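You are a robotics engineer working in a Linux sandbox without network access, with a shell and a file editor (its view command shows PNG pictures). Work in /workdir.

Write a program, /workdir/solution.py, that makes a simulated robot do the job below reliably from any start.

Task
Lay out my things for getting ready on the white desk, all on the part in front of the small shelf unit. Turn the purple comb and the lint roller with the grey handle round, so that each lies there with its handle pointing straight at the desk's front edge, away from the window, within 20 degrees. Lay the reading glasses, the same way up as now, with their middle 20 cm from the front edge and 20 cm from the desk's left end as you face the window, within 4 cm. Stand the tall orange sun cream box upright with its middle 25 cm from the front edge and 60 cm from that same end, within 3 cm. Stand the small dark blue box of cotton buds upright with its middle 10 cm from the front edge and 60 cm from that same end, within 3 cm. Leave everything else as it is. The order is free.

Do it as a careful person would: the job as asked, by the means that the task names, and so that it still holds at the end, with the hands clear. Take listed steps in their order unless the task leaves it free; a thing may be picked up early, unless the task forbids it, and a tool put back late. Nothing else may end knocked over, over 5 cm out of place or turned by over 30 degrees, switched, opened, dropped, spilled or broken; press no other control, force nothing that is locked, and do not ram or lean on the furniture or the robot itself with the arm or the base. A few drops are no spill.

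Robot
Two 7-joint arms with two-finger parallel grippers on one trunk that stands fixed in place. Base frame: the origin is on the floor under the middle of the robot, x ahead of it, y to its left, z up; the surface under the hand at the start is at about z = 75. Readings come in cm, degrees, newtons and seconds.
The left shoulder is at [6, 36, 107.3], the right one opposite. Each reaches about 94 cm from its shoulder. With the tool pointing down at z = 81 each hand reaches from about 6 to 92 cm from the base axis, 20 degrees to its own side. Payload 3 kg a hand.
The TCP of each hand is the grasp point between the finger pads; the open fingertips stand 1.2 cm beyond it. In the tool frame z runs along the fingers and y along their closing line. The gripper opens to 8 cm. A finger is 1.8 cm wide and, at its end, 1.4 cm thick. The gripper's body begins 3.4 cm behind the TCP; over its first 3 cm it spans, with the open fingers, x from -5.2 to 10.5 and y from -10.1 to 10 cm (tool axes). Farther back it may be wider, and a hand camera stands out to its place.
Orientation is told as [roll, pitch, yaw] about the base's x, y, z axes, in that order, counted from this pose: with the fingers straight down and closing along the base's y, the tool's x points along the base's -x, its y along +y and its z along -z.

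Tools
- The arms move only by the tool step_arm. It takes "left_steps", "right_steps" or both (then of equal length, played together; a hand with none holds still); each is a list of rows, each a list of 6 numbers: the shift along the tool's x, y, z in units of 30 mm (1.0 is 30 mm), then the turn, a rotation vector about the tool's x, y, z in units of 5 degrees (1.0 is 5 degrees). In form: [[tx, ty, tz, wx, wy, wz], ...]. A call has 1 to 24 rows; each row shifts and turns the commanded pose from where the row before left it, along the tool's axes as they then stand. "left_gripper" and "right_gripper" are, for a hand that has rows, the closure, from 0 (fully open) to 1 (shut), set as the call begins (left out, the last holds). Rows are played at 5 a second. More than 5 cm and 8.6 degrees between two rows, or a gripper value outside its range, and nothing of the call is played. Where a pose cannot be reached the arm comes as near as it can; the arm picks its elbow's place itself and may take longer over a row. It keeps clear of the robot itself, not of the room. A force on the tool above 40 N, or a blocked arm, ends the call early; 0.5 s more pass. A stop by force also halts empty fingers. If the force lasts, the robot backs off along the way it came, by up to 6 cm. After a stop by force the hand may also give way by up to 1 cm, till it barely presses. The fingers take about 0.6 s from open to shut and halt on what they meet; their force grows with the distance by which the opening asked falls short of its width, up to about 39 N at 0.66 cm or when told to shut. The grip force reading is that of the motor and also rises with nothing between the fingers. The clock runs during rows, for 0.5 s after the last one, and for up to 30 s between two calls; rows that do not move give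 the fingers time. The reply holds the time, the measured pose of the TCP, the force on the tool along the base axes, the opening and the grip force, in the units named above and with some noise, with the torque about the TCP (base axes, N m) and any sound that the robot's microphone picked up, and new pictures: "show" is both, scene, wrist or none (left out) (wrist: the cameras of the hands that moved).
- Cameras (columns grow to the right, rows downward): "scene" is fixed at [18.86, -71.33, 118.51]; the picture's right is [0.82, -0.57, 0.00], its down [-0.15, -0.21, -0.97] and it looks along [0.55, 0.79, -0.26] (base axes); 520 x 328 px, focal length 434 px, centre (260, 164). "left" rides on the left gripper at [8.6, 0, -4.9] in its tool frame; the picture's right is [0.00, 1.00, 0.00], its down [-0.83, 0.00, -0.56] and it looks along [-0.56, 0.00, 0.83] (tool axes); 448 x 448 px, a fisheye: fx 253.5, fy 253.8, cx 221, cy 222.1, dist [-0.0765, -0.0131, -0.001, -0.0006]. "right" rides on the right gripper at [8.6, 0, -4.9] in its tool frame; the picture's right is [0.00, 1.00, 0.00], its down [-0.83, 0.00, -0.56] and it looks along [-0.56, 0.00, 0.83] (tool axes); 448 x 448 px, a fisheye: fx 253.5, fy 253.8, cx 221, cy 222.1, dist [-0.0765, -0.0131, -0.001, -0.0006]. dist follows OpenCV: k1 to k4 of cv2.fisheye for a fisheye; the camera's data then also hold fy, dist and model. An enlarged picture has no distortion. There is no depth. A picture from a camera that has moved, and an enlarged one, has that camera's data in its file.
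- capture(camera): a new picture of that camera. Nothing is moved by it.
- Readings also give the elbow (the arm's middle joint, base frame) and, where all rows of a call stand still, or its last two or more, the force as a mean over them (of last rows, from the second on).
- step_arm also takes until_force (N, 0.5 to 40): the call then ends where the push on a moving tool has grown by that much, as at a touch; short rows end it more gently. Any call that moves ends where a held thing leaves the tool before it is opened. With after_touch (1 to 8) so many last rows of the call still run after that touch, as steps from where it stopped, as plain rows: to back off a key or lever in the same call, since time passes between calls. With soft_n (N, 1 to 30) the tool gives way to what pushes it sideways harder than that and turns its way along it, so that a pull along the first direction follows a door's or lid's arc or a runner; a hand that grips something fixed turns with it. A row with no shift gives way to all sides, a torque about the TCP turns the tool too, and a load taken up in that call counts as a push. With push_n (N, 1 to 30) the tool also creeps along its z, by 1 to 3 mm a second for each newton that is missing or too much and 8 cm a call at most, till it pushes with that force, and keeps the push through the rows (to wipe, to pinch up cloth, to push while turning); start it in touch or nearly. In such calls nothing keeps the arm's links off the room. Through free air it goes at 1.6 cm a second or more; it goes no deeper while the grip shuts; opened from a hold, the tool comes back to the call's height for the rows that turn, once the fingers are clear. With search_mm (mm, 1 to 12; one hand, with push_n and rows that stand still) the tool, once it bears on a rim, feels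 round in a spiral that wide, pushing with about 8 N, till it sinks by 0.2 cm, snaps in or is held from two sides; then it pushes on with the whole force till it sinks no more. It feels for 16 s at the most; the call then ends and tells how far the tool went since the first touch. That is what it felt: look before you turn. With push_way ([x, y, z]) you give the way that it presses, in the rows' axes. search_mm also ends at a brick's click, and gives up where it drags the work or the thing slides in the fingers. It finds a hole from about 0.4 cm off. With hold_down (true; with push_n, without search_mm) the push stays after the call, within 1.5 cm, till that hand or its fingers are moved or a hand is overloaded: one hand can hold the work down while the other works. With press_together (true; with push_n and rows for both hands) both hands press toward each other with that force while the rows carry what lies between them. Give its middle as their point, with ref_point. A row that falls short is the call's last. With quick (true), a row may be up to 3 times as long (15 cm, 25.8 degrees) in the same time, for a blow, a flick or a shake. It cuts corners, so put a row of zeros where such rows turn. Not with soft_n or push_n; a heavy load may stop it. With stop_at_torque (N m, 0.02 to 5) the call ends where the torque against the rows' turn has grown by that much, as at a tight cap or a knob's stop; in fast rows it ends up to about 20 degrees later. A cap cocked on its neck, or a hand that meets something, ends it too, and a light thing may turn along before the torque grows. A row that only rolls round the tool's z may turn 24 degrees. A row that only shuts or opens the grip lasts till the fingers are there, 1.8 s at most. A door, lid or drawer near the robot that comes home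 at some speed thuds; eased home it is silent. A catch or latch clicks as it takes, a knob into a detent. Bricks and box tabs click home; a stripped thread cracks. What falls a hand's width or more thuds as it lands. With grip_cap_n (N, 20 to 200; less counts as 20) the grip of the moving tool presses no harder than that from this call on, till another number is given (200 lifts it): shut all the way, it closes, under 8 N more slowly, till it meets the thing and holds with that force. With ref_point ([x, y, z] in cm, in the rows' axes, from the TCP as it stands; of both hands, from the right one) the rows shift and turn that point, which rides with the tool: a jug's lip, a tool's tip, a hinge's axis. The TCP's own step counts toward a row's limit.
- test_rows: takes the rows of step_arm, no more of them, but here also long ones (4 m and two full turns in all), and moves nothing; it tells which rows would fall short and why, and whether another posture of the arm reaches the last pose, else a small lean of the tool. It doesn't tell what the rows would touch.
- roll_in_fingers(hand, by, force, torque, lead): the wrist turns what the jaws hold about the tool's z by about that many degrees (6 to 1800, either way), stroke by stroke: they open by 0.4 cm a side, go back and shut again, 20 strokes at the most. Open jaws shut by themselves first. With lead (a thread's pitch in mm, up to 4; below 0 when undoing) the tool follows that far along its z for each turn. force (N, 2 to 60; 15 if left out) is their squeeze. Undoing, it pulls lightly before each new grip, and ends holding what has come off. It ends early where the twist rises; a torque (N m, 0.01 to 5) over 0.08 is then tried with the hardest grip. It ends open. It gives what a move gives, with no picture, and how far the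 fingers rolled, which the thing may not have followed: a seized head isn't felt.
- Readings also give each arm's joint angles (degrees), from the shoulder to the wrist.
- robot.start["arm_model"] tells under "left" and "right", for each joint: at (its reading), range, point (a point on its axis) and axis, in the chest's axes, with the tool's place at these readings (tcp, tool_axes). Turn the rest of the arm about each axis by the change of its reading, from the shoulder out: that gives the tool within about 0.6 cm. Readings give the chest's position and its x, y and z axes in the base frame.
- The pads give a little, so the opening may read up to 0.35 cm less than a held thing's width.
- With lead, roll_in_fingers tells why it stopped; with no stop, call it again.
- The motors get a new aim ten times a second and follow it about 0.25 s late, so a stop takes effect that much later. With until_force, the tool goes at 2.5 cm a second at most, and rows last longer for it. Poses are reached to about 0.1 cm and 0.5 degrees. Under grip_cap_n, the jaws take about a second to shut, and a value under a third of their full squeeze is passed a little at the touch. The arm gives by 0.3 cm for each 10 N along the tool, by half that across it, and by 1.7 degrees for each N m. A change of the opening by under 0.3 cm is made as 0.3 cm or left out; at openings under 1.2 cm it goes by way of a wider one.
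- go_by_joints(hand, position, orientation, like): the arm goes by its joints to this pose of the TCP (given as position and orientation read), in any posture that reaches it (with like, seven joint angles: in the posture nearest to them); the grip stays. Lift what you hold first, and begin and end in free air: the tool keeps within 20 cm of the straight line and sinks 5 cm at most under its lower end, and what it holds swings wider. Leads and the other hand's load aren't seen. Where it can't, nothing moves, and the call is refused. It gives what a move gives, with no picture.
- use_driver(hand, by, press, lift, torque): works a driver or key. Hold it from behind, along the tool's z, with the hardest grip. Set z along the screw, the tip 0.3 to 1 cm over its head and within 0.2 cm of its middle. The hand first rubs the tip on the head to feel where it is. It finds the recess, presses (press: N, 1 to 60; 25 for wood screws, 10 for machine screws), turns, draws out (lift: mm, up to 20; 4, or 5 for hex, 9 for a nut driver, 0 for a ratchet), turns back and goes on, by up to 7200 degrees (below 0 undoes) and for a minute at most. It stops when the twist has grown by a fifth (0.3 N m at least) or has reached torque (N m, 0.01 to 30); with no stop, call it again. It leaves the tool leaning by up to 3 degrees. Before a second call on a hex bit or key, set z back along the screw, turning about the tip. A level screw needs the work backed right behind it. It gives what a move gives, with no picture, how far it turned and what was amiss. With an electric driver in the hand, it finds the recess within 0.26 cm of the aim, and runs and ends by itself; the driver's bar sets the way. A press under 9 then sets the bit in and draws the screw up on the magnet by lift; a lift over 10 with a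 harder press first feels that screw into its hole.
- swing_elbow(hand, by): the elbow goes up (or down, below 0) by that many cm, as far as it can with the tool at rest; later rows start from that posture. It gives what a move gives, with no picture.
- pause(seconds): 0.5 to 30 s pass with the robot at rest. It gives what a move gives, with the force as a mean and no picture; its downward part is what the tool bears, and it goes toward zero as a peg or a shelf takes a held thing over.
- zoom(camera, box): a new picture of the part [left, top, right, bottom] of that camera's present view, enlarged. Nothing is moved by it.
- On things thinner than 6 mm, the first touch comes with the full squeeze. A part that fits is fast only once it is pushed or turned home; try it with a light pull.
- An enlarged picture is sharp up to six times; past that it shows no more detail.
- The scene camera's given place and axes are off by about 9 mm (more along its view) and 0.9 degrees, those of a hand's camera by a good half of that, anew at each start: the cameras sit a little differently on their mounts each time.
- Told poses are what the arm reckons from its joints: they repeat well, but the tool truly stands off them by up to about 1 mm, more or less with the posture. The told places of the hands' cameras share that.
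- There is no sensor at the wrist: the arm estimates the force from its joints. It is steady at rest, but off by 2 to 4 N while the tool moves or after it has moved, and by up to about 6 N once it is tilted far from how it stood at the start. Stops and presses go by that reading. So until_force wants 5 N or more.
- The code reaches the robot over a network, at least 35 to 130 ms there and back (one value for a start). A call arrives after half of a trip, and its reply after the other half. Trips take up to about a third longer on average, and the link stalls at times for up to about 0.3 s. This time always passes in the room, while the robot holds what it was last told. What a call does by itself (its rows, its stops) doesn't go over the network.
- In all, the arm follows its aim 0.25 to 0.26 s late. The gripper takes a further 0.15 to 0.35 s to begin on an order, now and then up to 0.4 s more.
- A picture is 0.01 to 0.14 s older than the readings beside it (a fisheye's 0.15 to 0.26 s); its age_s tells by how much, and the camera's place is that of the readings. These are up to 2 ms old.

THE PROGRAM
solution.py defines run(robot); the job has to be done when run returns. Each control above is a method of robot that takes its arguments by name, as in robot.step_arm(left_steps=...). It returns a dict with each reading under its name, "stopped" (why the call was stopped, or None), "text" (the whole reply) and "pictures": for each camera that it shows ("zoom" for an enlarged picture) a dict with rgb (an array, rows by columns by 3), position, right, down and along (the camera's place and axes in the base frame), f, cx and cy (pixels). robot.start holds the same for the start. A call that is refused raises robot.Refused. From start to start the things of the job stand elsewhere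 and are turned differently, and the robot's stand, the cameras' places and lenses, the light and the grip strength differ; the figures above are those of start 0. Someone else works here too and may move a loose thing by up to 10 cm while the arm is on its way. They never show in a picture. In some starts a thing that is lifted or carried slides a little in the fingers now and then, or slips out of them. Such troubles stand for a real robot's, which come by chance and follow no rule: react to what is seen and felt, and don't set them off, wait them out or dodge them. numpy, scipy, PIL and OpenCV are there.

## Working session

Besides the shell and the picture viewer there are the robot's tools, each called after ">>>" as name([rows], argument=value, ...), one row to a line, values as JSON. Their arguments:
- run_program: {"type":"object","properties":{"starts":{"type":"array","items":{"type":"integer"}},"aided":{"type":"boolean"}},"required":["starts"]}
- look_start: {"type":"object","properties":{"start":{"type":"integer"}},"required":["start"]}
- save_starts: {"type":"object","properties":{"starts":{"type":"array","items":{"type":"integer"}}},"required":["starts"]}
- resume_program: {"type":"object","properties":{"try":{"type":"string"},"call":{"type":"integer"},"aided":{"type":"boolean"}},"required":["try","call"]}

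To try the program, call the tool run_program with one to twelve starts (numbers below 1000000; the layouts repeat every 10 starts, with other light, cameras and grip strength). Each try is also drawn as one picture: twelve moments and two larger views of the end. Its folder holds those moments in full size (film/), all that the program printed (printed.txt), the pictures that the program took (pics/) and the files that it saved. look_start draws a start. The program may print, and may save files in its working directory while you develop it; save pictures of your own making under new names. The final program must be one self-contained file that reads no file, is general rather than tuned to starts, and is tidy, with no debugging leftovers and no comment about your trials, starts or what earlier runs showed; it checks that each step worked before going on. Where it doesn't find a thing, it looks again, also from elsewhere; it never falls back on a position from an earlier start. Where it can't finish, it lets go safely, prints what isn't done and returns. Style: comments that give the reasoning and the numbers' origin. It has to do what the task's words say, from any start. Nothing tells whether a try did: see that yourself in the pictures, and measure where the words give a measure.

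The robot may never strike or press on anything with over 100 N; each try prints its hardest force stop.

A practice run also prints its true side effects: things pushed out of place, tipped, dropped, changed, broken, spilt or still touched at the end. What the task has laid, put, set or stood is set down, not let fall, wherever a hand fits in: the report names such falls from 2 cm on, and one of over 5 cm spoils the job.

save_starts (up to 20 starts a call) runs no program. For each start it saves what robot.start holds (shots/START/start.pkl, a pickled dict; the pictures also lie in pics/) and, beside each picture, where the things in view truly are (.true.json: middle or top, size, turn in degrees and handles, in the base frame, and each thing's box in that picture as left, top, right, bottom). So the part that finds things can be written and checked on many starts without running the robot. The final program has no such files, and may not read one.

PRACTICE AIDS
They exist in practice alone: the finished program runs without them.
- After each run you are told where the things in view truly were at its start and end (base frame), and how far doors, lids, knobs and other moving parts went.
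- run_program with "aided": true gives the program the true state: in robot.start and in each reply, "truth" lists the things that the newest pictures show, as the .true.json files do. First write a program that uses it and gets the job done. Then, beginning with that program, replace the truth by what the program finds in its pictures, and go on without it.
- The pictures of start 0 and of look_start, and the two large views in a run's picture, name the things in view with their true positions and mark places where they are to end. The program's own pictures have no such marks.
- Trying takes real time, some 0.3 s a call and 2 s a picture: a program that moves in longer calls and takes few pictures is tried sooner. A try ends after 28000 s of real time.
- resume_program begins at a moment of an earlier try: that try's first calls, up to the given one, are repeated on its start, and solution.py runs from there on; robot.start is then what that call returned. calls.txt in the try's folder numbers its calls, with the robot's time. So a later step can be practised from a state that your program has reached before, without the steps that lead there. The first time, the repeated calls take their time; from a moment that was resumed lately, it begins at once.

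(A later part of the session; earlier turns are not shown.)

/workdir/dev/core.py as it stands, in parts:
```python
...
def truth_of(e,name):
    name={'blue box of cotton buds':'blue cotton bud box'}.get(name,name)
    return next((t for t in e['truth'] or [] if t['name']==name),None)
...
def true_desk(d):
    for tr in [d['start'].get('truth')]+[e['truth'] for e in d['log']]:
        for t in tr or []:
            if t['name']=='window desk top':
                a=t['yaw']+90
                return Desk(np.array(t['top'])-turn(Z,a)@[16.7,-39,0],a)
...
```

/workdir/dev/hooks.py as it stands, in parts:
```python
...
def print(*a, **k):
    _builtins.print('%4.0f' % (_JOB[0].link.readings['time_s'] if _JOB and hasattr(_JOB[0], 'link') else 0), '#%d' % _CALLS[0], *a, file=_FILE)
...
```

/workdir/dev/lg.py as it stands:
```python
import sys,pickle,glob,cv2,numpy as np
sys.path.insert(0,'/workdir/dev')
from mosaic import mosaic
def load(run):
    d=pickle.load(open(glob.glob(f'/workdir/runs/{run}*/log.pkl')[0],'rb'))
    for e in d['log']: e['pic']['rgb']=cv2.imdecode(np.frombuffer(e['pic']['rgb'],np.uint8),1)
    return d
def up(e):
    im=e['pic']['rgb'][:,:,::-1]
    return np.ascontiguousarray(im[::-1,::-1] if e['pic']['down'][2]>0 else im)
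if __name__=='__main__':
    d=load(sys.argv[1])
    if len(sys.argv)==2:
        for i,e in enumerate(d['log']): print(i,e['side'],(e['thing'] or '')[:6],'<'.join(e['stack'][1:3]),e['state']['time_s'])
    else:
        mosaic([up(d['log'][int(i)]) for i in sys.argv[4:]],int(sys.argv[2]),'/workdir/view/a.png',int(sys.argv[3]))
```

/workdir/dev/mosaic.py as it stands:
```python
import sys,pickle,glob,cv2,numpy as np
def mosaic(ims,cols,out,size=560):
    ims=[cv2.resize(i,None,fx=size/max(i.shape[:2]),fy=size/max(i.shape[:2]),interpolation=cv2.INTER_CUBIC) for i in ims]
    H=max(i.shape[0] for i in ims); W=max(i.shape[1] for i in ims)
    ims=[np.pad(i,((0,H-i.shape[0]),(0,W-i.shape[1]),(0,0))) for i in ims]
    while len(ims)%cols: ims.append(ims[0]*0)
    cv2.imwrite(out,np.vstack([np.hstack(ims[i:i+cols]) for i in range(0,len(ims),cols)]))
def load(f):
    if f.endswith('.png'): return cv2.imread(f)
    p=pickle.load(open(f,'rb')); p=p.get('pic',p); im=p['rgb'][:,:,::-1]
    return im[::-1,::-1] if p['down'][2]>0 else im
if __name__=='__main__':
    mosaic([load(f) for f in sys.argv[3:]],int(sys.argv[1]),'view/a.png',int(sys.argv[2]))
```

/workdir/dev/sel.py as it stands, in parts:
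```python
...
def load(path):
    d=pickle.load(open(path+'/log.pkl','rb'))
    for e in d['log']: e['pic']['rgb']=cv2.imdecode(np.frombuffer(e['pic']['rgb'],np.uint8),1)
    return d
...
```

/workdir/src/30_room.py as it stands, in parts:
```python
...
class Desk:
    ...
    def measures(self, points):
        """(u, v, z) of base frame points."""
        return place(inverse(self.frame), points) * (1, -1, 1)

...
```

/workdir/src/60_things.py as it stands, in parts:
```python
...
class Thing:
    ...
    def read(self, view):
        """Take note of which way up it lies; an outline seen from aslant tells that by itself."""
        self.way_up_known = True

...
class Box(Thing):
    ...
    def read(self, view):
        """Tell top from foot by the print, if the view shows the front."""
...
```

```bash
cd /workdir; cat src/80_job.py; cat dev/hooks.py dev/drop.py dev/core.py dev/plans.py
```

```text
# ----------------------------------------------------------------------------
# The job.
# ----------------------------------------------------------------------------

TOUCH = 6.0   # N; the force estimate is off by up to 4 N while the hand moves
ROUNDS = 4    # over all the things; what is blocked in one round may be free in the next
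ATTEMPTS = 6  # on one thing in one round


class Job:
    def __init__(self, robot):
        self.link = Link(robot)
        self.mover = Mover([Arm(self.link, side) for side in ("left", "right")])
        self.eyes = Eyes(self.link, self.mover)
        self.things, self.troubles = [], {}

    def others(self, thing):
        return [other for other in self.things if other is not thing]

    # Handling

    def approach(self, thing, plan):
        """Bring the open fingers round the thing, looking at it on the way."""
        arm, grasp = plan.arm, plan.grasp
        if abs(arm.opening - grasp.opening) > 0.3:
            arm.fingers(grasp.opening)
        self.mover.travel(arm, plan.ready)
        for part in thing.looks:
            expected = thing.pose
            if part < 1:
                arm.reach(shifted(grasp.tool(expected), part * grasp.standoff), until_force=10)
            if not self.eyes.spot(thing, arm) or farness(thing.pose, expected, 1.6, 12) > 1:
                arm.line(shifted(grasp.tool(expected), grasp.standoff))
                raise Setback("it is not where it was")
        tool = grasp.tool(thing.pose)
        try:
            if grasp.tight:
                arm.reach(shifted(tool, thing.looks[-1] * grasp.standoff))
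            else:  # the last stretch runs along the fingers
                arm.reach(shifted(tool, -4.5 * tool[:3, 2]), until_force=10)
            for shift in grasp.funnel:
                arm.reach(shifted(tool, thing.pose[:3, :3] @ shift), 0.5, until_force=8)
            if isinstance(thing, Comb) and not plan.drags:  # feel for the desk, then clear it by 1 mm
                arm.reach(shifted(tool, 0.5 * Z), 1.0, until_force=10)
                arm.line(shifted(tool, -0.5 * Z), 0.1, until_force=TOUCH)
                arm.line(shifted(arm.tool, 0.1 * Z))
            else:
                arm.reach(tool, 0.5, until_force=8)
        except Setback:
            self.withdraw(thing, arm, shifted(tool, grasp.standoff))
            raise

    def withdraw(self, thing, arm, standoff):
        """Back off from a grasp that failed; the thing may have been pushed."""
        arm.line(shifted(arm.tool, standoff[:3, 3] - arm.tool[:3, 3]), 1.0)
        self.eyes.spot(thing, arm)

    def grip(self, thing, arm, grasp):
        arm.fingers(0, thing.force)
        if abs(arm.opening - grasp.width) > 0.6:
            arm.fingers(grasp.opening)
            return False
        arm.load = place_balls(inverse(grasp.held), thing.balls())
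        arm.held, arm.held_width = grasp.held, arm.opening
        return True

    def carry(self, thing, plan):
        """Lift the thing clear and bring it to the hover over its goal."""
        arm = plan.arm
        first, *rest = lift_way(thing, plan.grasp)
        thing.pose = None
        arm.reach(first, 0.7, until_force=14)
        for target in rest:
            arm.reach(target)
        self.mover.go_along(arm, self.mover.shortened(arm, plan.carry, thing))
        if not arm.still_holds():
            raise Setback("it has slipped out")

    def hand_over(self, thing, plan):
        giver, taker, grasp = plan.arm, plan.then.arm, plan.then.grasp
        if abs(taker.opening - grasp.opening) > 0.3:
            taker.fingers(grasp.opening)
        self.mover.travel(taker, plan.then.ready)
        at = giver.tool @ inverse(giver.held)
        try:
            taker.reach(grasp.tool(at), 0.5, until_force=8)
            if not self.grip(thing, taker, grasp):
                raise Setback("the second hand has missed it")
        except Setback:
            taker.line(shifted(taker.tool, grasp.standoff))
            raise
        giver.let_go(plan.grasp.opening)
        giver.reach(shifted(giver.tool, -9 * giver.tool[:3, 2]), 1.0)
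        if not self.mover.park(giver):
            raise Setback("the first hand finds no way back")
        thing.pose = at

    def set_down(self, thing, plan):
        """Lower the thing until the desk is felt, let go, and see how it stands."""
        arm = plan.arm
        if isinstance(thing, Box):  # only a box has to be quite upright as it is let go
            arm.held = thing.in_hand(self.eyes.picture(arm), arm.held)
        lowered = plan.goal @ arm.held
        arm.reach(shifted(lowered, HOVER * Z), 1.0)
        # Slowly for the last 8 mm, since a stop takes a quarter of a second.
        touched = (arm.line(shifted(lowered, 0.8 * Z), 0.5, until_force=TOUCH)
                   or arm.line(shifted(lowered, -1.5 * Z), 0.1, until_force=TOUCH))
        if not arm.still_holds():
            raise Setback("it has slipped out")
        if not touched:
            raise Setback("the desk was not felt")
        arm.let_go(plan.grasp.opening)
        thing.pose, thing.last, thing.fallen = plan.goal, plan.goal, False
        for target in retreat_from(arm.tool):
            arm.reach(target)
        self.eyes.spot(thing, arm)

    def drag(self, thing, plan):
        """Feel for the thing's top, and draw it along under a light push."""
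        arm, shift = plan.arm, plan.goal[:3, 3] - thing.pose[:3, 3]
        if arm.line(shifted(arm.tool, -2.5 * Z), 0.1, until_force=TOUCH):
            arm.line(shifted(arm.tool, shift), 0.6, push_n=TOUCH, push_way=(-arm.tool[2, :3]).tolist())
            thing.pose = thing.last = plan.goal
        arm.line(shifted(arm.tool, Z), 0.5)
        self.withdraw(thing, arm, shifted(arm.tool, plan.grasp.standoff))

    def transfer(self, thing, plan):
        self.approach(thing, plan)
        if plan.drags:
            return self.drag(thing, plan)
        if not self.grip(thing, plan.arm, plan.grasp):
            self.withdraw(thing, plan.arm, shifted(plan.arm.tool, plan.grasp.standoff))
            raise Setback("the fingers have missed it")
        self.carry(thing, plan)
        if plan.then:
            self.hand_over(thing, plan)
            plan = plan.then
            self.carry(thing, plan)
        self.set_down(thing, plan)

    def put_aside(self, thing, arm):
        """Carry on with what a hand still holds after a setback, to any place where it can be set down."""
        self.mover.make_room_for(arm)
        thing.pose = arm.tool @ inverse(arm.held)
        grasp = Grasp(arm.held, arm.held_width, min(FULL_OPENING, arm.held_width + 2.6), Z, tight=True)
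        places = thing.goals(self.others(thing)) + thing.stopovers() + [(3, thing.last)]
        plan = plan_transfer(self.mover, thing, [grasp], places, [arm])
        if plan:
            self.carry(thing, plan)
            self.set_down(thing, plan)

    def free_hand(self, thing, arm):
        """After a setback: put down what is still held, or note that it fell, and get the hand clear."""
        self.link.call("pause", seconds=1.0)  # emptied fingers take that long to shut
        if arm.still_holds():
            with suppress(Setback):
                self.put_aside(thing, arm)
            if not len(arm.load):
                return
            self.link.call("pause", seconds=1.0)
        thing.pose, thing.last, thing.fallen = None, arm.tool @ inverse(arm.held), True
        if arm.still_holds():  # as a last resort straight down; it is only let go once it bears on something
            height = place_balls(arm.tool, arm.load)[:, 2].min() - DESK_Z
            if not arm.line(shifted(arm.tool, -(height + 3) * Z), 0.3, until_force=TOUCH):
                raise Setback(f"the {arm.side} hand finds nowhere to put the {thing.name} down")
            arm.let_go(min(FULL_OPENING, arm.held_width + 2.6))
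        for target in retreat_from(arm.tool):  # shut fingers stay so until they are clear of what fell
            arm.line(target, until_force=12)
        arm.let_go(FULL_OPENING)

    # The order of work

    def work_on(self, thing):
        """Move a thing until it is seen to be laid out; gives up for this round if there is no way."""
        for attempt in range(ATTEMPTS + 1):
            plan = None
            try:
                lost = thing.pose is None
                if lost and thing.fallen:  # it may have knocked others
                    self.check_all()
                if lost:
                    self.eyes.locate(thing)
                if not thing.way_up_known or (lost and thing.leans(thing.pose)):
                    self.eyes.examine(thing)
                thing.done = not thing.fallen and thing.laid_out(self.others(thing))
                if thing.done or attempt == ATTEMPTS:
                    return
                plan = plan_for(self.mover, thing)
                self.transfer(thing, plan)
            except Setback as setback:
                print(f"{thing.name}: {setback}")
                self.troubles[thing.name] = str(setback)
                for arm in self.mover.arms:
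                    if len(arm.load):
                        self.free_hand(thing, arm)
                if plan:
                    thing.failed_grasps.append((plan.arm.side, plan.grasp.held))
                elif isinstance(setback, NoWay):
                    return

    def check_all(self):
        """Look over the desk: a thing may have rolled on, or been moved, since it was last seen."""
        for arm in itertools.islice(self.eyes.lookouts(DESK_LOOKOUTS), 1):
            wide = self.eyes.picture(arm)
            for thing in self.things:
                if thing.pose is not None and (thing.on_desk() or thing.fallen):
                    self.eyes.spot(thing, arm, wide)
            for thing in self.things:
                thing.done = thing.done and thing.pose is not None and thing.laid_out(self.others(thing))

    def run(self):
        overview = self.eyes.find_desk()
        desk = self.mover.desk
        # Comb and roller first, which clears the three spots.  The glasses are in the
        # hand's way to the orange box, and the blue box stands before that.
        self.things = self.mover.things = [Roller(desk), Comb(desk), Glasses(desk), WideBox(desk), TallBox(desk)]
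        for thing in self.things[:2]:
            thing.seen_at(thing.find([overview]))
        for _ in range(ROUNDS):
            for thing in self.things:
                if not thing.done:
                    self.work_on(thing)
            with suppress(Setback):  # each thing has had a look of its own as it was set down
                self.check_all()
            if all(thing.done for thing in self.things):
                return

    def finish(self):
        """Take the hands away and tell what is left."""
        for arm in 2 * self.mover.arms:  # twice, since one may bar the other's way
            with suppress(Setback):
                self.mover.park(arm)
        for thing in self.things:
            if not thing.done:
                print(f"Not done: {thing.name} ({self.troubles.get(thing.name, 'not seen at its place')})")
        if self.things and all(thing.done for thing in self.things):
            print("All five things are laid out.")


def run(robot):
    job = Job(robot)
    try:
        job.run()
    except Setback as setback:
        print(f"Not done: {setback}")
    job.finish()


# ======================= development hooks =======================
import pickle as _pickle, inspect as _inspect, time as _time
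_LOG = []
import builtins as _builtins
_FILE = open('dev.txt', 'w', buffering=1)
def print(*a, **k):
    _builtins.print('%4.0f' % (_JOB[0].link.readings['time_s'] if _JOB and hasattr(_JOB[0], 'link') else 0), '#%d' % _CALLS[0], *a, file=_FILE)
_CALLS = [0]
def _verdict():
    t = _TRUTH.get('window desk top')
    if t is None: return 'no truth'
    a = t['yaw'] + 90
    desk = Desk(np.array(t['top']) - turn(Z, a) @ [16.7, -39, 0], a)
    out, ok = [], True
    for name, spot, tol, z in (('lint roller', None, 0, 77.6), ('purple comb', None, 180, 75.2), ('reading glasses', (20, 20), 4, 76.45), ('blue cotton bud box', (10, 60), 3, 78.9), ('orange sun cream box', (25, 60), 3, 82.1)):
        t = _TRUTH.get(name)
        if t is None: ok = False; out.append('?'); continue
        m = desk.measures(np.array(t['centre']))
        if spot is None:
            e = wrap(t['yaw'] - a - tol); good = abs(e) < 20 and 0 < m[0] < 31 and 0 < m[1] < 78
            out.append('%.0f deg (%.0f,%.0f)' % (e, m[0], m[1]))
        else:
            e = np.linalg.norm(m[:2] - spot); good = e < tol and t.get('tilt', 0) < 15
            out.append('%.1f cm' % e + (' tilt %s' % t.get('tilt') if t.get('tilt', 0) > 3 else ''))
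        good &= abs(m[2] - z) < 0.4
        ok &= bool(good)
    return ('OK ' if ok else 'FAILED ') + ', '.join(out)
_TRUTH = {}
_NAMES = {'blue box of cotton buds': 'blue cotton bud box'}
_MAIN = ['lint roller', 'purple comb', 'reading glasses', 'blue cotton bud box', 'orange sun cream box']
_JOB = []
_HELD = [None]
def _note_truth(reply):
    for t in reply.get('truth') or []:
        if not any(w in t['name'] for w in ('roller', 'comb', 'glasses', 'sun cream', 'bud box', 'chest', 'compact', 'tray', 'dark nail', 'pin case', 'hair clip', 'desk top', 'lotion bottle', 'pouch')) or 'jaw' in t['name']: continue
        key = t['name'] + (' %d' % round(_JOB[0].mover.desk.measures(np.array(t['centre']))[1] / 5) if 'clip' in t['name'] and _JOB and _JOB[0].mover.desk else '')
        old = _TRUTH.get(key)
        if old and 'centre' in t and 'yaw' in t:
            d = np.linalg.norm(np.array(old['centre']) - t['centre'])
            holder = next((a for a in _JOB[0].mover.arms if len(a.load)), None) if _JOB else None
            if holder is not None and t['name'] in _MAIN and t['name'] == _HELD[0] and np.linalg.norm(holder.tool[:3, 3] - t['centre']) < 9:
                rel = place(inverse(holder.tool), t['centre']); was = _TRUTH.get('rel ' + key)
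                if was is None or np.linalg.norm(was[0] - rel) > 0.3 or abs(was[1] - t.get('tilt', 0)) > 1.5:
                    print('   [held]', key, np.round(rel, 2), 'tilt', t.get('tilt'), 'opening', holder.opening)
                    _TRUTH['rel ' + key] = (rel, t.get('tilt', 0))
            elif d > 0.15 or abs(wrap(old['yaw'] - t['yaw'])) > 1.5 or abs(old.get('tilt', 0) - t.get('tilt', 0)) > 1.5:
                m = _JOB[0].mover.desk.measures(np.array(t['centre'])) if _JOB and _JOB[0].mover.desk else t['centre']
                print('   [truth]', key, np.round(m, 1), 'yaw', t['yaw'], 'tilt', t.get('tilt'), 'moved %.1f' % d)
        _TRUTH[key] = t
_call = Link.call
def _logged(self, name, **kw):
    reply = _call(self, name, **kw)
    _CALLS[0] += 1
    _HELD[0] = next((f.frame.f_locals['thing'].name for f in _inspect.stack(0)[1:9] if 'thing' in f.frame.f_locals), None); _HELD[0] = _NAMES.get(_HELD[0], _HELD[0])
    if reply.get('stopped') and not ('as was asked' in reply['stopped'] and kw.get('until_force') == TOUCH and len(kw.get('left_steps') or kw.get('right_steps')) > 8): print('   [stop]', name, reply['stopped'].replace('the force on the tool changed by as much as was asked', 'touch').split('; the commanded')[0])
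    _note_truth(reply)
    for cam, pic in (reply.get('pictures') or {}).items():
        stack = [f.function for f in _inspect.stack()[1:7]]
        thing = next((f.frame.f_locals['thing'].name for f in _inspect.stack()[1:7] if 'thing' in f.frame.f_locals), None)
        p = dict(pic); p['rgb'] = cv2.imencode('.png', pic['rgb'])[1].tobytes()
        side = kw.get('camera')
        arm = next((a for a in _JOB[0].mover.arms if a.side == side), None) if _JOB and hasattr(_JOB[0], 'mover') else None
        _LOG.append(dict(pic=p, side=side, stack=stack, thing=thing, truth=reply.get('truth'), error=None if arm is None else arm.camera_shift,
                         state={k: v for k, v in self.readings.items() if k not in ('pictures', 'text', 'truth', 'arm_model')}))
    return reply
Link.call = _logged
_plan_for = plan_for
def plan_for(mover, thing):
    t0 = _time.process_time()
    plan = _plan_for(mover, thing)
    if VERBOSE: print('  plan', thing.name[:12], plan.arm.side, 'cost %.1f' % plan.cost, 'goal', np.round(mover.desk.measures(plan.goal[:3, 3]), 1), 'up %.1f' % plan.goal[2, 2], 'handover' * bool(plan.then) + 'DRAG' * bool(plan.drags), 'tilt %.0f w %.1f' % (np.degrees(np.arccos(np.clip(-plan.grasp.tool(thing.pose)[2, 2], -1, 1))), plan.grasp.width), '%.1fs' % (_time.process_time() - t0))
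    return plan
_find = Thing.find
def _find_logged(self, views, *a):
    found = _find(self, views, *a)
    if VERBOSE:
        t = _TRUTH.get(_NAMES.get(self.name, self.name))
        if found is None:
            print('  find', self.name[:12], 'None', 'expected' * (self.pose is not None))
        else:
            r = self.rate(views)(found[None], 0.15)[0]
            err = '' if t is None else 'err %s %.0f' % (np.round(found[:3, 3] - t['centre'], 1), (heading(found[:3, 0]) - t['yaw'] + 90) % 180 - 90)
            if t is None or VERBOSE > 1 or np.linalg.norm(found[:3, 3] - t['centre']) > 0.5 or r < self.least + 0.08:
                print('  find', self.name[:12], '%.2f' % r, np.round(self.desk.measures(found[:3, 3]), 1), 'up %.1f' % found[2, 2], err)
    return found
Thing.find = _find_logged
_run = run
_init = Job.__init__
def _job_init(self, robot):
    _JOB.append(self)
    _init(self, robot)
    _note_truth(robot.start)
Job.__init__ = _job_init
def run(robot):
    np.set_printoptions(precision=2, suppress=True, linewidth=200)
    if 'left' not in (robot.start.get('pictures') or {}) or 'right' not in robot.start['pictures']:
        robot.start['pictures'] = {side: robot.capture(camera=side)['pictures'][side] for side in ('left', 'right')}
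    try:
        _run(robot)
    finally:
        start = dict(robot.start)
        _pickle.dump(dict(start=start, log=_LOG), open('log.pkl', 'wb'))
        print('cpu %.0f s' % _time.process_time(), _verdict())
        _builtins.print(_verdict(), {k: v[:40] for k, v in _JOB[0].troubles.items()}, 'done', [int(t.done) for t in _JOB[0].things])

# ---- drop test: lets things fall once on their way
import zlib as _zlib
_DROPPED = set()
_carry = Job.carry
DROP_CHANCE = dict(lint=0.25, purp=0.25, read=0.5, blue=0.35, oran=0.35); HOLD_CHANCE = 0.2
def _dropping(self, thing, plan):
    if thing.name in _DROPPED:
        return _carry(self, thing, plan)
    _DROPPED.add(thing.name)
    rng = np.random.default_rng(_zlib.crc32(self.eyes.start_pictures['left']['rgb'].tobytes() + thing.name.encode()))
    dice = rng.uniform()
    keep = dice > 1 - HOLD_CHANCE
    if dice > DROP_CHANCE[thing.name[:4]] and not keep:
        return _carry(self, thing, plan)
    arm = plan.arm
    first, *rest = lift_way(thing, plan.grasp)
    thing.pose = None
    lift = between(arm.tool, first, 0.7, 6)
    back = between(first, rest[0], 2, 6) if rest else []
    on = list(arm.forward(np.array(plan.carry))[0])
    way = lift + back + on
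    phase = rng.choice(3, p=(0.25, 0.5, 0.25)) if back else 2
    k = (rng.integers(len(lift) // 2, len(lift)), len(lift) + rng.integers(0, max(1, len(back))), len(lift) + len(back) + rng.integers(0, len(on)))[phase]
    arm.reach(way[min(k, len(lift) - 1)], 0.7, until_force=14)
    if k >= len(lift) and back: arm.reach(way[min(k, len(lift) + len(back) - 1)])
    j = k - len(lift) - len(back)
    if j > 0: self.mover.go_along(arm, self.mover.shortened(arm, plan.carry[:j], thing))
    if keep: raise Setback('TEST HOLD phase %d %d/%d at %s' % (phase, k, len(way), np.round(self.mover.desk.measures(arm.tool[:3, 3]))))
    ahead = way[min(k + (3, 3, 2)[phase], len(way) - 1)]
    arm.line(ahead, (0.7, 2, 3)[phase], **{arm.side + '_gripper': float(np.clip(1 - (arm.opening + 1.5) / 8, 0, 1))})
    arm.play([[0.0] * 6] * 2)
    arm.fingers(0)
    raise Setback('TEST DROP phase %d %d/%d from %s' % (phase, k, len(way), np.round(self.mover.desk.measures(arm.tool[:3, 3]))))
Job.carry = _dropping
import sys,glob
sys.path.insert(0,'/workdir/dev')
exec(''.join(open(f).read() for f in sorted(glob.glob('/workdir/src/[0-9]*.py'))))
from sel import load, runs, up
from mosaic import mosaic
np.set_printoptions(precision=2, suppress=True, linewidth=200)
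class FakeRobot:
    def __init__(s,start): s.start=start
def view_of(d,e,error=None):
    link=Link(FakeRobot(d['start'])); link.readings=e['state']
    arm=Arm(link,e['side']); arm.camera_shift=error
    v=View(e['pic'],arm); v.arm=arm
    return v
def truth_of(e,name):
    name={'blue box of cotton buds':'blue cotton bud box'}.get(name,name)
    return next((t for t in e['truth'] or [] if t['name']==name),None)
def true_pose(e,name):
    t=truth_of(e,name)
    return None if t is None else pose(t['centre'],turn(Z,t['yaw']+180*(name=='lint roller')))
def true_desk(d):
    for tr in [d['start'].get('truth')]+[e['truth'] for e in d['log']]:
        for t in tr or []:
            if t['name']=='window desk top':
                a=t['yaw']+90
                return Desk(np.array(t['top'])-turn(Z,a)@[16.7,-39,0],a)
def draw(v,pts,col=(0,0,255),im=None,k=2):
    im=cv2.resize(v.rgb[:,:,::-1],None,fx=k,fy=k,interpolation=cv2.INTER_CUBIC) if im is None else im
    for p in v.project(pts).reshape(-1,2): cv2.circle(im,tuple((((p+0.5)*k-0.5)*8).round().astype(int).clip(-99999,99999).tolist()),10,col,-1,cv2.LINE_AA,3)
    return im
def start_views(st):
    d=dict(start=st); vs=[]
    for side in ('left','right'):
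        e=dict(pic=st['pictures'][side],side=side,state=st)
        r,s=camera_shift(view_of(d,e)); vs.append(view_of(d,e,s)); vs[-1].r=r; vs[-1].s=s
    return vs
def calibrated(d):
    vs=start_views(d['start']); d['shift']=dict(left=vs[0].s,right=vs[1].s)
    return lambda e: view_of(d,e,d['shift'][e['side']])
# plans.py thing count [umin umax vmin vmax]: teleporting test of the planner from random lying poses
exec(open('/workdir/dev/core.py').read())
import pickle, json, time
def scene(s):
    st=pickle.load(open(f'/workdir/shots/{s}/start.pkl','rb')); tr={}
    for f in glob.glob(f'/workdir/shots/{s}/pics/*.true.json'):
        j=json.load(open(f)); j=j if isinstance(j,list) else j.get('things',j)
        for t in j: tr[t['name']]=t
    t=tr['window desk top']; a=t['yaw']+90
    desk=Desk(np.array(t['top'])-turn(Z,a)@[16.7,-39,0],a)
    link=Link(FakeRobot(st)); mover=Mover([Arm(link,x) for x in ('left','right')]); mover.desk=desk
    things=mover.things=[Roller(desk),Comb(desk),Glasses(desk),WideBox(desk),TallBox(desk)]
    for th,(n,extra) in zip(things,(('lint roller',180),('purple comb',0))):
        th.seen_at(pose(tr[n]['centre'],turn(Z,tr[n]['yaw']+extra)))
    for th,(u,v,z,yaw) in zip(things[2:],((33.4,28.7,103.9,-60),(36.35,42.6,94.3,-90),(39.45,41.7,97.5,-90))):
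        th.seen_at(pose(desk.at(u,v,z),turn(Z,a+yaw)))
    return mover
def short(mover,at): 
    m=mover.desk.measures(at[:3,3]); return '(%.0f,%.0f %s %.0f)'%(m[0],m[1],'xyz'[np.argmax(np.abs(at[2,:3]))]+'-+'[int(at[2,np.argmax(np.abs(at[2,:3]))]>0)],wrap(heading(at[:3,2] if abs(at[2,2])<0.9 else at[:3,0])-mover.desk.azimuth))
def settle(mover,th,limit=4):
    trail=[]
    for i in range(limit+1):
        others=[o for o in mover.things if o is not th]
        if th.laid_out(others): th.done=True; return True,trail
        if i==limit: break
        try: p=plan_for(mover,th)
        except NoWay: trail.append('NoWay'); break
        trail.append(p.arm.side[0]+'%.0f'%p.cost+'H'*bool(p.then)+'D'*bool(p.drags)); p=p.then or p
        th.pose=th.last=p.goal; trail.append(short(mover,p.goal))
    return False,trail
if __name__=='__main__':
    k=dict(roller=0,comb=1,glasses=2,blue=3,orange=4)[sys.argv[1]]; n=int(sys.argv[2])
    u0,u1,v0,v1=map(float,sys.argv[3:7]) if len(sys.argv)>3 else (6,24,37,66)
    rng=np.random.default_rng(0); tot=[]; 
    for s in range(10):
        mover=scene(s)
        for th in mover.things[:k]:
            ok,tr=settle(mover,th)
            if not ok or len(tr)>2: print('layout',s,th.name,ok,tr)
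        th=mover.things[k]
        if n==0:
            t0=time.time(); ok,tr=settle(mover,th); print(s,ok,*tr,'%.1fs'%(time.time()-t0)); continue
        for i in range(n):
            while True:
                axes=th.restings[rng.integers(min(1,len(th.restings)-1),len(th.restings))] if rng.uniform()<0.9 else th.symmetries[rng.integers(len(th.symmetries))]
                if k>=3 and rng.uniform()<0.5: axes=th.restings[1]
                axes=turn(Z,rng.uniform(0,360))@axes@th.symmetries[rng.integers(len(th.symmetries))]
                at=th.resting(rng.uniform(u0,u1),rng.uniform(v0,v1),axes)
                if clearance(place_balls(at,th.balls()),[b for o in mover.things if o is not th for b in o.blocks()]+mover.desk.blocks(SHELF_UNIT))>0.1: break
            th.pose=th.last=at; th.done=False; t0=time.time(); ok,tr=settle(mover,th); dt=time.time()-t0
            tot.append((ok,len(tr)//2,dt))
            if not ok or len(tr)>4: print(s,ok,short(mover,at),*tr,'%.1fs'%dt,flush=True)
    if tot: tot=np.array(tot); print('ok %.2f moves %.2f time %.1f max %.1f'%(*tot.mean(0),tot[:,2].max()))
```

```bash
cd /workdir; ls runs | tail -8; cat runs/021*72*/dev.txt 2>/dev/null | cut -c1-200 | tail -50 || ls runs/021*
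```

```text
020_start71
020_start72
021_start70
021_start72
021_start73
021_start74
021_start75
021_start76
 176 #107    [truth] reading glasses [11.8 19.8 75.8] yaw 146.0 tilt 101 moved 3.6
 181 #111   plan reading glas right cost 2.1 goal [14. 39. 87.] up 0.5 handover tilt 10 w 2.9 0.7s
 203 #120    [truth] reading glasses [11.7 19.9 75.8] yaw 148.0 tilt 101 moved 0.1
 204 #121    [held] reading glasses [-3.43  0.16  1.74] tilt 101 opening 2.88
 208 #123    [held] reading glasses [-3.47  0.12  1.75] tilt 103 opening 2.88
 210 #124    [held] reading glasses [-3.47  0.09  1.78] tilt 71 opening 2.88
 211 #125    [held] reading glasses [-3.38  0.1   1.8 ] tilt 62 opening 2.88
 226 #132    [held] reading glasses [-1.27  0.03  0.7 ] tilt 62 opening 2.09
 237 #137    [held] reading glasses [-1.27  0.03  0.74] tilt 32 opening 2.09
 239 #138    [held] reading glasses [-1.29  0.    0.74] tilt 2 opening 2.09
 246 #142    [held] reading glasses [-1.35  0.03  0.93] tilt 0 opening 4.97
 257 #152   plan blue box of  left cost 2.1 goal [10.  60.  78.9] up 1.0  tilt 86 w 7.2 0.1s
 279 #169    [held] blue cotton bud box [-2.77  0.06  1.41] tilt 1 opening 7.17
 284 #172    [truth] blue cotton bud box [16.  49.3 76.3] yaw -108.0 tilt 90 moved 23.8
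 286 #174 blue box of cotton buds: TEST DROP phase 2 17/24 from [16. 51. 94.]
 302 #184   find lint roller 0.72 [17.  71.4 77.5] up 1.0 err [-0.5  0.1 -0.1] 0
 314 #195   plan blue box of  right cost 3.9 goal [10.  60.  78.9] up 1.0  tilt 52 w 7.2 0.2s
 343 #209    [held] blue cotton bud box [ 0.9  -0.03  1.67] tilt 90 opening 7.15
 347 #211    [held] blue cotton bud box [ 0.88 -0.01  1.76] tilt 52 opening 7.15
 348 #212    [held] blue cotton bud box [ 0.9  -0.02  1.71] tilt 26 opening 7.15
 350 #213    [held] blue cotton bud box [0.85 0.03 1.76] tilt 0 opening 7.15
 382 #236   plan orange sun c right cost 2.5 goal [25.  60.  82.1] up 1.0  tilt 55 w 4.2 0.2s
 405 #250    [held] orange sun cream box [-4.54  0.02  3.59] tilt 1 opening 4.11
 408 #252    [truth] orange sun cream box [39.4 41.6 97.6] yaw -90.0 tilt 18 moved 10.2
 408 #252    [truth] black hair clip 9 [32.9 43.5 92.1] yaw -93.0 tilt 0 moved 0.2
 408 #252    [truth] brown hair clip 8 [33.6 38.6 92.1] yaw -78.0 tilt 0 moved 0.5
 410 #254 orange sun cream box: TEST DROP phase 1 15/29 from [ 29.  41. 112.]
 421 #259    [truth] clear hair pin case [39.7 48.2 95.3] yaw -90.0 tilt 0 moved 0.3
 421 #259    [truth] dark nail polish [35.7 48.7 93.3] yaw -90.0 tilt 27 moved 1.3
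 421 #259    [truth] black hair clip 10 [32.7 48.8 92.1] yaw -90.0 tilt 5 moved 0.6
 432 #273   find orange sun c 0.90 [38.9 41.8 98.2] up 0.8 err [-0.5 -0.2  0.6] -3
 439 #275   find orange sun c 0.88 [38.9 41.9 98.2] up 0.8 err [-0.5 -0.2  0.6] -3
 444 #278   find orange sun c 0.89 [39.6 41.  89.6] up -0.6 err [ 0.3  0.7 -8. ] -21
 450 #280   find orange sun c 0.92 [39.8 41.  89.7] up -0.6 err [ 0.4  0.7 -7.9] -22
 462 #285   find orange sun c 0.76 [39.7 41.1 89.7] up -0.6 err [ 0.3  0.5 -7.9] -14
 462 #285 orange sun cream box: there is no way to take it and put it down
 481 #299   find orange sun c 0.94 [ 31.1  41.  100.1] up 0.7 err [-8.2  0.7  2.5] 87
 489 #303   find orange sun c None expected
 504 #309   find orange sun c None expected
 504 #309 orange sun cream box: there is no way to take it and put it down
 521 #315   find lint roller 0.76 [17.  71.4 77.6] up 1.0 err [-0.5  0.2 -0. ] -0
 528 #323   find orange sun c 0.93 [ 31.   40.9 100. ] up -0.7 err [-8.4  0.8  2.4] 87
 528 #323 orange sun cream box: there is no way to take it and put it down
 533 #327   find lint roller 0.77 [17.  71.4 77.6] up 1.0 err [-0.5  0.2 -0. ] -0
 538 #335   find orange sun c 0.93 [31.1 40.9 99.8] up -0.7 err [-8.3  0.8  2.2] 88
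 538 #335 orange sun cream box: there is no way to take it and put it down
 544 #339   find lint roller 0.76 [17.  71.4 77.5] up 1.0 err [-0.5  0.2 -0.1] -0
 549 #347   find orange sun c 0.94 [ 31.1  40.9 100.1] up -0.7 err [-8.3  0.8  2.5] 88
 556 #349 Not done: orange sun cream box (there is no way to take it and put it down)
 556 #349 cpu 87 s FAILED 1 deg (17,72), 0 deg (16,31), 0.3 cm, 0.2 cm, 23.1 cm tilt 18
```

```bash
cd /workdir; cat dev/sel.py; cat > /tmp/t4.py <<'E'
exec(open('/workdir/dev/core.py').read())
d=load('runs/021_start72'); 
for i,e in enumerate(d['log']):
    if e['state']['time_s']>410: 
        t=truth_of(e,'orange sun cream box')
        print(i,round(e['state']['time_s']),e['side'],e['stack'][:4],e['pic'].get('model'),true_desk(d).measures(np.array(e['pic']['position'])), t and {k:t[k] for k in t if k not in('name','box')})
E
python3 /tmp/t4.py | cut -c1-260 | head -30
```

```text
import sys,glob,pickle,cv2,numpy as np
sys.path.insert(0,'/workdir/dev')
from mosaic import mosaic
from lg import up
def load(path):
    d=pickle.load(open(path+'/log.pkl','rb'))
    for e in d['log']: e['pic']['rgb']=cv2.imdecode(np.frombuffer(e['pic']['rgb'],np.uint8),1)
    return d
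def runs(pat): return [p for q in pat.split(',') for p in sorted(glob.glob(f'/workdir/runs/{q}*')) if glob.glob(p+'/log.pkl')]
if __name__=='__main__':
    ims=[]
    for p in runs(sys.argv[1]):
        d=load(p)
        es=[e for e in d['log'] if eval(sys.argv[4],dict(e=e,s=e['stack'],t=e['thing'] or ''))]
        if len(sys.argv)>5: es=[es[int(i)] for i in sys.argv[5].split(',') if int(i)<len(es)]
        ims+=[up(e) for e in es]
    print(len(ims)); mosaic(ims,int(sys.argv[2]),'/workdir/view/a.png',int(sys.argv[3]))
40 426 right ['picture', 'check_all', 'work_on', 'run'] fisheye [  5.92  39.18 121.01] {'centre': [91.1, -2.9, 97.6], 'size': [4.2, 2.8, 14.2], 'yaw': -90.0, 'tilt': 18, 'foot_top_z': [90.4, 104.8]}
41 427 right ['picture', 'close_up', 'sight', 'spot'] fisheye [  5.92  39.18 121.01] {'centre': [91.1, -2.9, 97.6], 'size': [4.2, 2.8, 14.2], 'yaw': -90.0, 'tilt': 18, 'foot_top_z': [90.4, 104.8]}
42 429 right ['picture', 'close_up', 'sight', 'spot'] None [  5.92  39.18 121.01] {'centre': [91.1, -2.9, 97.6], 'size': [4.2, 2.8, 14.2], 'yaw': -90.0, 'tilt': 18, 'foot_top_z': [90.4, 104.8]}
43 430 right ['picture', 'close_up', 'sight', 'spot'] None [  5.92  39.18 121.01] {'centre': [91.1, -2.9, 97.6], 'size': [4.2, 2.8, 14.2], 'yaw': -90.0, 'tilt': 18, 'foot_top_z': [90.4, 104.8]}
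44 431 right ['picture', 'close_up', 'sight', 'spot'] None [  5.92  39.18 121.01] {'centre': [91.1, -2.9, 97.6], 'size': [4.2, 2.8, 14.2], 'yaw': -90.0, 'tilt': 18, 'foot_top_z': [90.4, 104.8]}
45 432 right ['picture', 'sight', 'locate', 'work_on'] fisheye [  5.92  39.18 121.01] {'centre': [91.1, -2.9, 97.6], 'size': [4.2, 2.8, 14.2], 'yaw': -90.0, 'tilt': 18, 'foot_top_z': [90.4, 104.8]}
46 439 right ['picture', 'close_up', 'sight', 'locate'] None [  5.92  39.18 121.01] {'centre': [91.1, -2.9, 97.6], 'size': [4.2, 2.8, 14.2], 'yaw': -90.0, 'tilt': 18, 'foot_top_z': [90.4, 104.8]}
47 444 right ['picture', 'sight', 'locate', 'work_on'] fisheye [  3.87  34.25 120.04] {'centre': [91.1, -2.9, 97.6], 'size': [4.2, 2.8, 14.2], 'yaw': -90.0, 'tilt': 18, 'foot_top_z': [90.4, 104.8]}
48 450 right ['picture', 'close_up', 'sight', 'locate'] fisheye [  3.87  34.25 120.04] {'centre': [91.1, -2.9, 97.6], 'size': [4.2, 2.8, 14.2], 'yaw': -90.0, 'tilt': 18, 'foot_top_z': [90.4, 104.8]}
49 462 right ['picture', 'examine', 'work_on', 'run'] None [ 20.26  29.05 104.08] {'centre': [91.1, -2.9, 97.6], 'size': [4.2, 2.8, 14.2], 'yaw': -90.0, 'tilt': 18, 'foot_top_z': [90.4, 104.8]}
50 473 right ['picture', 'check_all', 'run', 'run'] fisheye [  5.91  39.15 121.05] {'centre': [91.1, -2.9, 97.6], 'size': [4.2, 2.8, 14.2], 'yaw': -90.0, 'tilt': 18, 'foot_top_z': [90.4, 104.8]}
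51 474 right ['picture', 'close_up', 'sight', 'spot'] fisheye [  5.91  39.15 121.05] {'centre': [91.1, -2.9, 97.6], 'size': [4.2, 2.8, 14.2], 'yaw': -90.0, 'tilt': 18, 'foot_top_z': [90.4, 104.8]}
52 477 right ['picture', 'close_up', 'sight', 'spot'] None [  5.91  39.15 121.05] {'centre': [91.1, -2.9, 97.6], 'size': [4.2, 2.8, 14.2], 'yaw': -90.0, 'tilt': 18, 'foot_top_z': [90.4, 104.8]}
53 478 right ['picture', 'close_up', 'sight', 'spot'] None [  5.91  39.15 121.05] {'centre': [91.1, -2.9, 97.6], 'size': [4.2, 2.8, 14.2], 'yaw': -90.0, 'tilt': 18, 'foot_top_z': [90.4, 104.8]}
54 480 right ['picture', 'close_up', 'sight', 'spot'] None [  5.91  39.15 121.05] {'centre': [91.1, -2.9, 97.6], 'size': [4.2, 2.8, 14.2], 'yaw': -90.0, 'tilt': 18, 'foot_top_z': [90.4, 104.8]}
55 481 right ['picture', 'close_up', 'sight', 'spot'] None [  5.91  39.15 121.05] {'centre': [91.1, -2.9, 97.6], 'size': [4.2, 2.8, 14.2], 'yaw': -90.0, 'tilt': 18, 'foot_top_z': [90.4, 104.8]}
56 489 right ['picture', 'examine', 'work_on', 'run'] None [ 30.28  64.02 114.39] {'centre': [91.1, -2.9, 97.6], 'size': [4.2, 2.8, 14.2], 'yaw': -90.0, 'tilt': 18, 'foot_top_z': [90.4, 104.8]}
57 504 left ['picture', 'examine', 'work_on', 'run'] None [ 31.76  18.29 114.33] {'centre': [91.1, -2.9, 97.6], 'size': [4.2, 2.8, 14.2], 'yaw': -90.0, 'tilt': 18, 'foot_top_z': [90.4, 104.8]}
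58 520 left ['picture', 'check_all', 'run', 'run'] fisheye [  5.93  39.22 121.  ] {'centre': [91.1, -2.9, 97.6], 'size': [4.2, 2.8, 14.2], 'yaw': -90.0, 'tilt': 18, 'foot_top_z': [90.4, 104.8]}
59 521 left ['picture', 'close_up', 'sight', 'spot'] fisheye [  5.93  39.21 121.01] {'centre': [91.1, -2.9, 97.6], 'size': [4.2, 2.8, 14.2], 'yaw': -90.0, 'tilt': 18, 'foot_top_z': [90.4, 104.8]}
60 524 left ['picture', 'close_up', 'sight', 'spot'] None [  5.92  39.22 121.01] {'centre': [91.1, -2.9, 97.6], 'size': [4.2, 2.8, 14.2], 'yaw': -90.0, 'tilt': 18, 'foot_top_z': [90.4, 104.8]}
61 525 left ['picture', 'close_up', 'sight', 'spot'] None [  5.92  39.21 121.01] {'centre': [91.1, -2.9, 97.6], 'size': [4.2, 2.8, 14.2], 'yaw': -90.0, 'tilt': 18, 'foot_top_z': [90.4, 104.8]}
62 526 left ['picture', 'close_up', 'sight', 'spot'] None [  5.92  39.22 121.01] {'centre': [91.1, -2.9, 97.6], 'size': [4.2, 2.8, 14.2], 'yaw': -90.0, 'tilt': 18, 'foot_top_z': [90.4, 104.8]}
63 528 left ['picture', 'close_up', 'sight', 'spot'] None [  5.92  39.21 121.01] {'centre': [91.1, -2.9, 97.6], 'size': [4.2, 2.8, 14.2], 'yaw': -90.0, 'tilt': 18, 'foot_top_z': [90.4, 104.8]}
64 532 left ['picture', 'check_all', 'run', 'run'] fisheye [  5.93  39.21 121.01] {'centre': [91.1, -2.9, 97.6], 'size': [4.2, 2.8, 14.2], 'yaw': -90.0, 'tilt': 18, 'foot_top_z': [90.4, 104.8]}
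65 533 left ['picture', 'close_up', 'sight', 'spot'] fisheye [  5.92  39.21 121.01] {'centre': [91.1, -2.9, 97.6], 'size': [4.2, 2.8, 14.2], 'yaw': -90.0, 'tilt': 18, 'foot_top_z': [90.4, 104.8]}
66 534 left ['picture', 'close_up', 'sight', 'spot'] None [  5.93  39.22 121.01] {'centre': [91.1, -2.9, 97.6], 'size': [4.2, 2.8, 14.2], 'yaw': -90.0, 'tilt': 18, 'foot_top_z': [90.4, 104.8]}
67 536 left ['picture', 'close_up', 'sight', 'spot'] None [  5.92  39.21 121.01] {'centre': [91.1, -2.9, 97.6], 'size': [4.2, 2.8, 14.2], 'yaw': -90.0, 'tilt': 18, 'foot_top_z': [90.4, 104.8]}
68 537 left ['picture', 'close_up', 'sight', 'spot'] None [  5.93  39.21 121.01] {'centre': [91.1, -2.9, 97.6], 'size': [4.2, 2.8, 14.2], 'yaw': -90.0, 'tilt': 18, 'foot_top_z': [90.4, 104.8]}
69 538 left ['picture', 'close_up', 'sight', 'spot'] None [  5.92  39.21 121.01] {'centre': [91.1, -2.9, 97.6], 'size': [4.2, 2.8, 14.2], 'yaw': -90.0, 'tilt': 18, 'foot_top_z': [90.4, 104.8]}
```

```bash
cd /workdir; for f in runs/*/dev.txt; do if grep -q "slipped out\|leaves\|left the" $f; then echo "== $f $(tail -1 $f | cut -c1-110)"; grep -B3 -A0 "slipped out\|left the tool\|has left\|leaves" $f | grep "truth\]\|slipped" | cut -c1-130 | head -12; fi; done 2>/dev/null | head -120
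```

```text
== runs/014_start12/dev.txt  410 #240 cpu 35 s OK 0 deg (16,49), 0 deg (16,31), 0.7 cm, 0.6 cm, 0.4 cm
 169 #97    [truth] reading glasses [27.8 25.9 75.8] yaw -7.0 tilt 101 moved 31.7
== runs/014_start27/dev.txt  284 #186 cpu 25 s OK 1 deg (16,46), 1 deg (16,32), 0.4 cm, 1.1 cm, 0.6 cm
 141 #93    [truth] blue cotton bud box [36.  42.3 94.3] yaw -90.0 tilt 0 moved 0.2
== runs/015_start40/dev.txt  490 #319 cpu 65 s FAILED 0 deg (16,71), 0 deg (16,31), 0.6 cm, 36.3 cm tilt 90, 16.8 cm tilt 90
== runs/016_start44/dev.txt  274 #186 cpu 18 s OK 0 deg (16,46), 0 deg (16,32), 0.4 cm, 1.1 cm, 0.6 cm
== runs/016_start46/dev.txt  324 #210 cpu 31 s OK 0 deg (16,47), 1 deg (16,32), 0.6 cm, 0.7 cm, 0.5 cm
  24 #13    [truth] lint roller [11.1 43.4 77.6] yaw -148.0 tilt 1 moved 0.2
 193 #122    [truth] black hair clip 9 [32.7 43.4 92.1] yaw -90.0 tilt 0 moved 0.3
 193 #122    [truth] brown hair clip 8 [32.8 38.6 92.1] yaw -90.0 tilt 0 moved 0.3
== runs/016_start50/dev.txt  332 #232 cpu 33 s FAILED 1 deg (16,46), 0 deg (16,31), 0.4 cm, 20.6 cm tilt 90, 0.6 cm
  26 #13    [truth] lint roller [11.  50.5 77.6] yaw 116.0 tilt 0 moved 0.4
 138 #84    [truth] reading glasses [ 33.4  29.  103.9] yaw -61.0 tilt 0 moved 0.2
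 142 #86    [truth] reading glasses [12.9 26.1 79.3] yaw -10.0 tilt 48 moved 34.3
 186 #109    [truth] reading glasses [ 9.6 26.4 76.5] yaw -21.0 tilt 0 moved 0.2
 225 #138    [truth] orange sun cream box [39.5 42.  97.6] yaw -90.0 tilt 3 moved 0.3
== runs/016_start51/dev.txt  248 #172 cpu 22 s OK 0 deg (17,48), 1 deg (16,31), 0.4 cm, 0.2 cm, 0.4 cm
== runs/018_start57/dev.txt  585 #380 cpu 100 s OK 1 deg (18,72), 0 deg (16,31), 0.3 cm, 0.1 cm, 0.2 cm
 315 #205    [truth] orange sun cream box [25.4 56.8 80.9] yaw -93.0 tilt 53 moved 8.7
 401 #254    [truth] orange sun cream box [19.2 54.1 76.4] yaw -4.0 tilt 90 moved 4.8
== runs/018_start61/dev.txt  382 #255 cpu 59 s OK 1 deg (18,71), 0 deg (16,30), 0.8 cm, 0.6 cm, 0.5 cm
== runs/020_start70/dev.txt  228 #146 cpu 20 s FAILED 0 deg (18,72), 0 deg (16,32), 2.7 cm tilt 143, 31.6 cm, 23.3 cm
  32 #17    [truth] lint roller [10.8 50.  77.6] yaw 117.0 tilt 0 moved 0.2
 207 #130    [truth] reading glasses [20.3 17.  75.9] yaw 97.0 tilt 143 moved 35.3
== runs/020_start71/dev.txt  429 #284 cpu 48 s OK 0 deg (17,72), 0 deg (16,31), 0.5 cm, 0.4 cm, 0.2 cm
== runs/021_start70/dev.txt  348 #246 cpu 26 s OK -1 deg (18,72), 0 deg (16,31), 0.4 cm, 0.7 cm, 0.7 cm
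== runs/021_start75/dev.txt  536 #352 cpu 76 s OK 3 deg (19,71), 1 deg (16,31), 0.3 cm, 0.6 cm, 0.8 cm
  85 #56    [truth] lint roller [14.8 63.7 77.6] yaw 172.0 tilt 144 moved 0.2
 437 #287    [truth] orange sun cream box [39.  42.5 97.5] yaw -89.0 tilt 0 moved 0.3
== runs/021_start76/dev.txt 1273 #723 cpu 325 s FAILED 0 deg (17,75), 0 deg (16,31), 1.1 cm, 12.1 cm tilt 90, 6.7 cm tilt 69
 340 #216 blue box of cotton buds: it has slipped out
 390 #248    [truth] blue cotton bud box [ 9.  48.2 76.3] yaw 0.0 tilt 90 moved 6.0
 436 #276    [truth] orange sun cream box [39.8 41.9 97.5] yaw -90.0 tilt 0 moved 0.2
 550 #332    [truth] lint roller [17.4 74.9 77.6] yaw 0.0 tilt 13 moved 3.5
 550 #332    [truth] orange sun cream box [24.2 67.  79.5] yaw -90.0 tilt 69 moved 17.1
```

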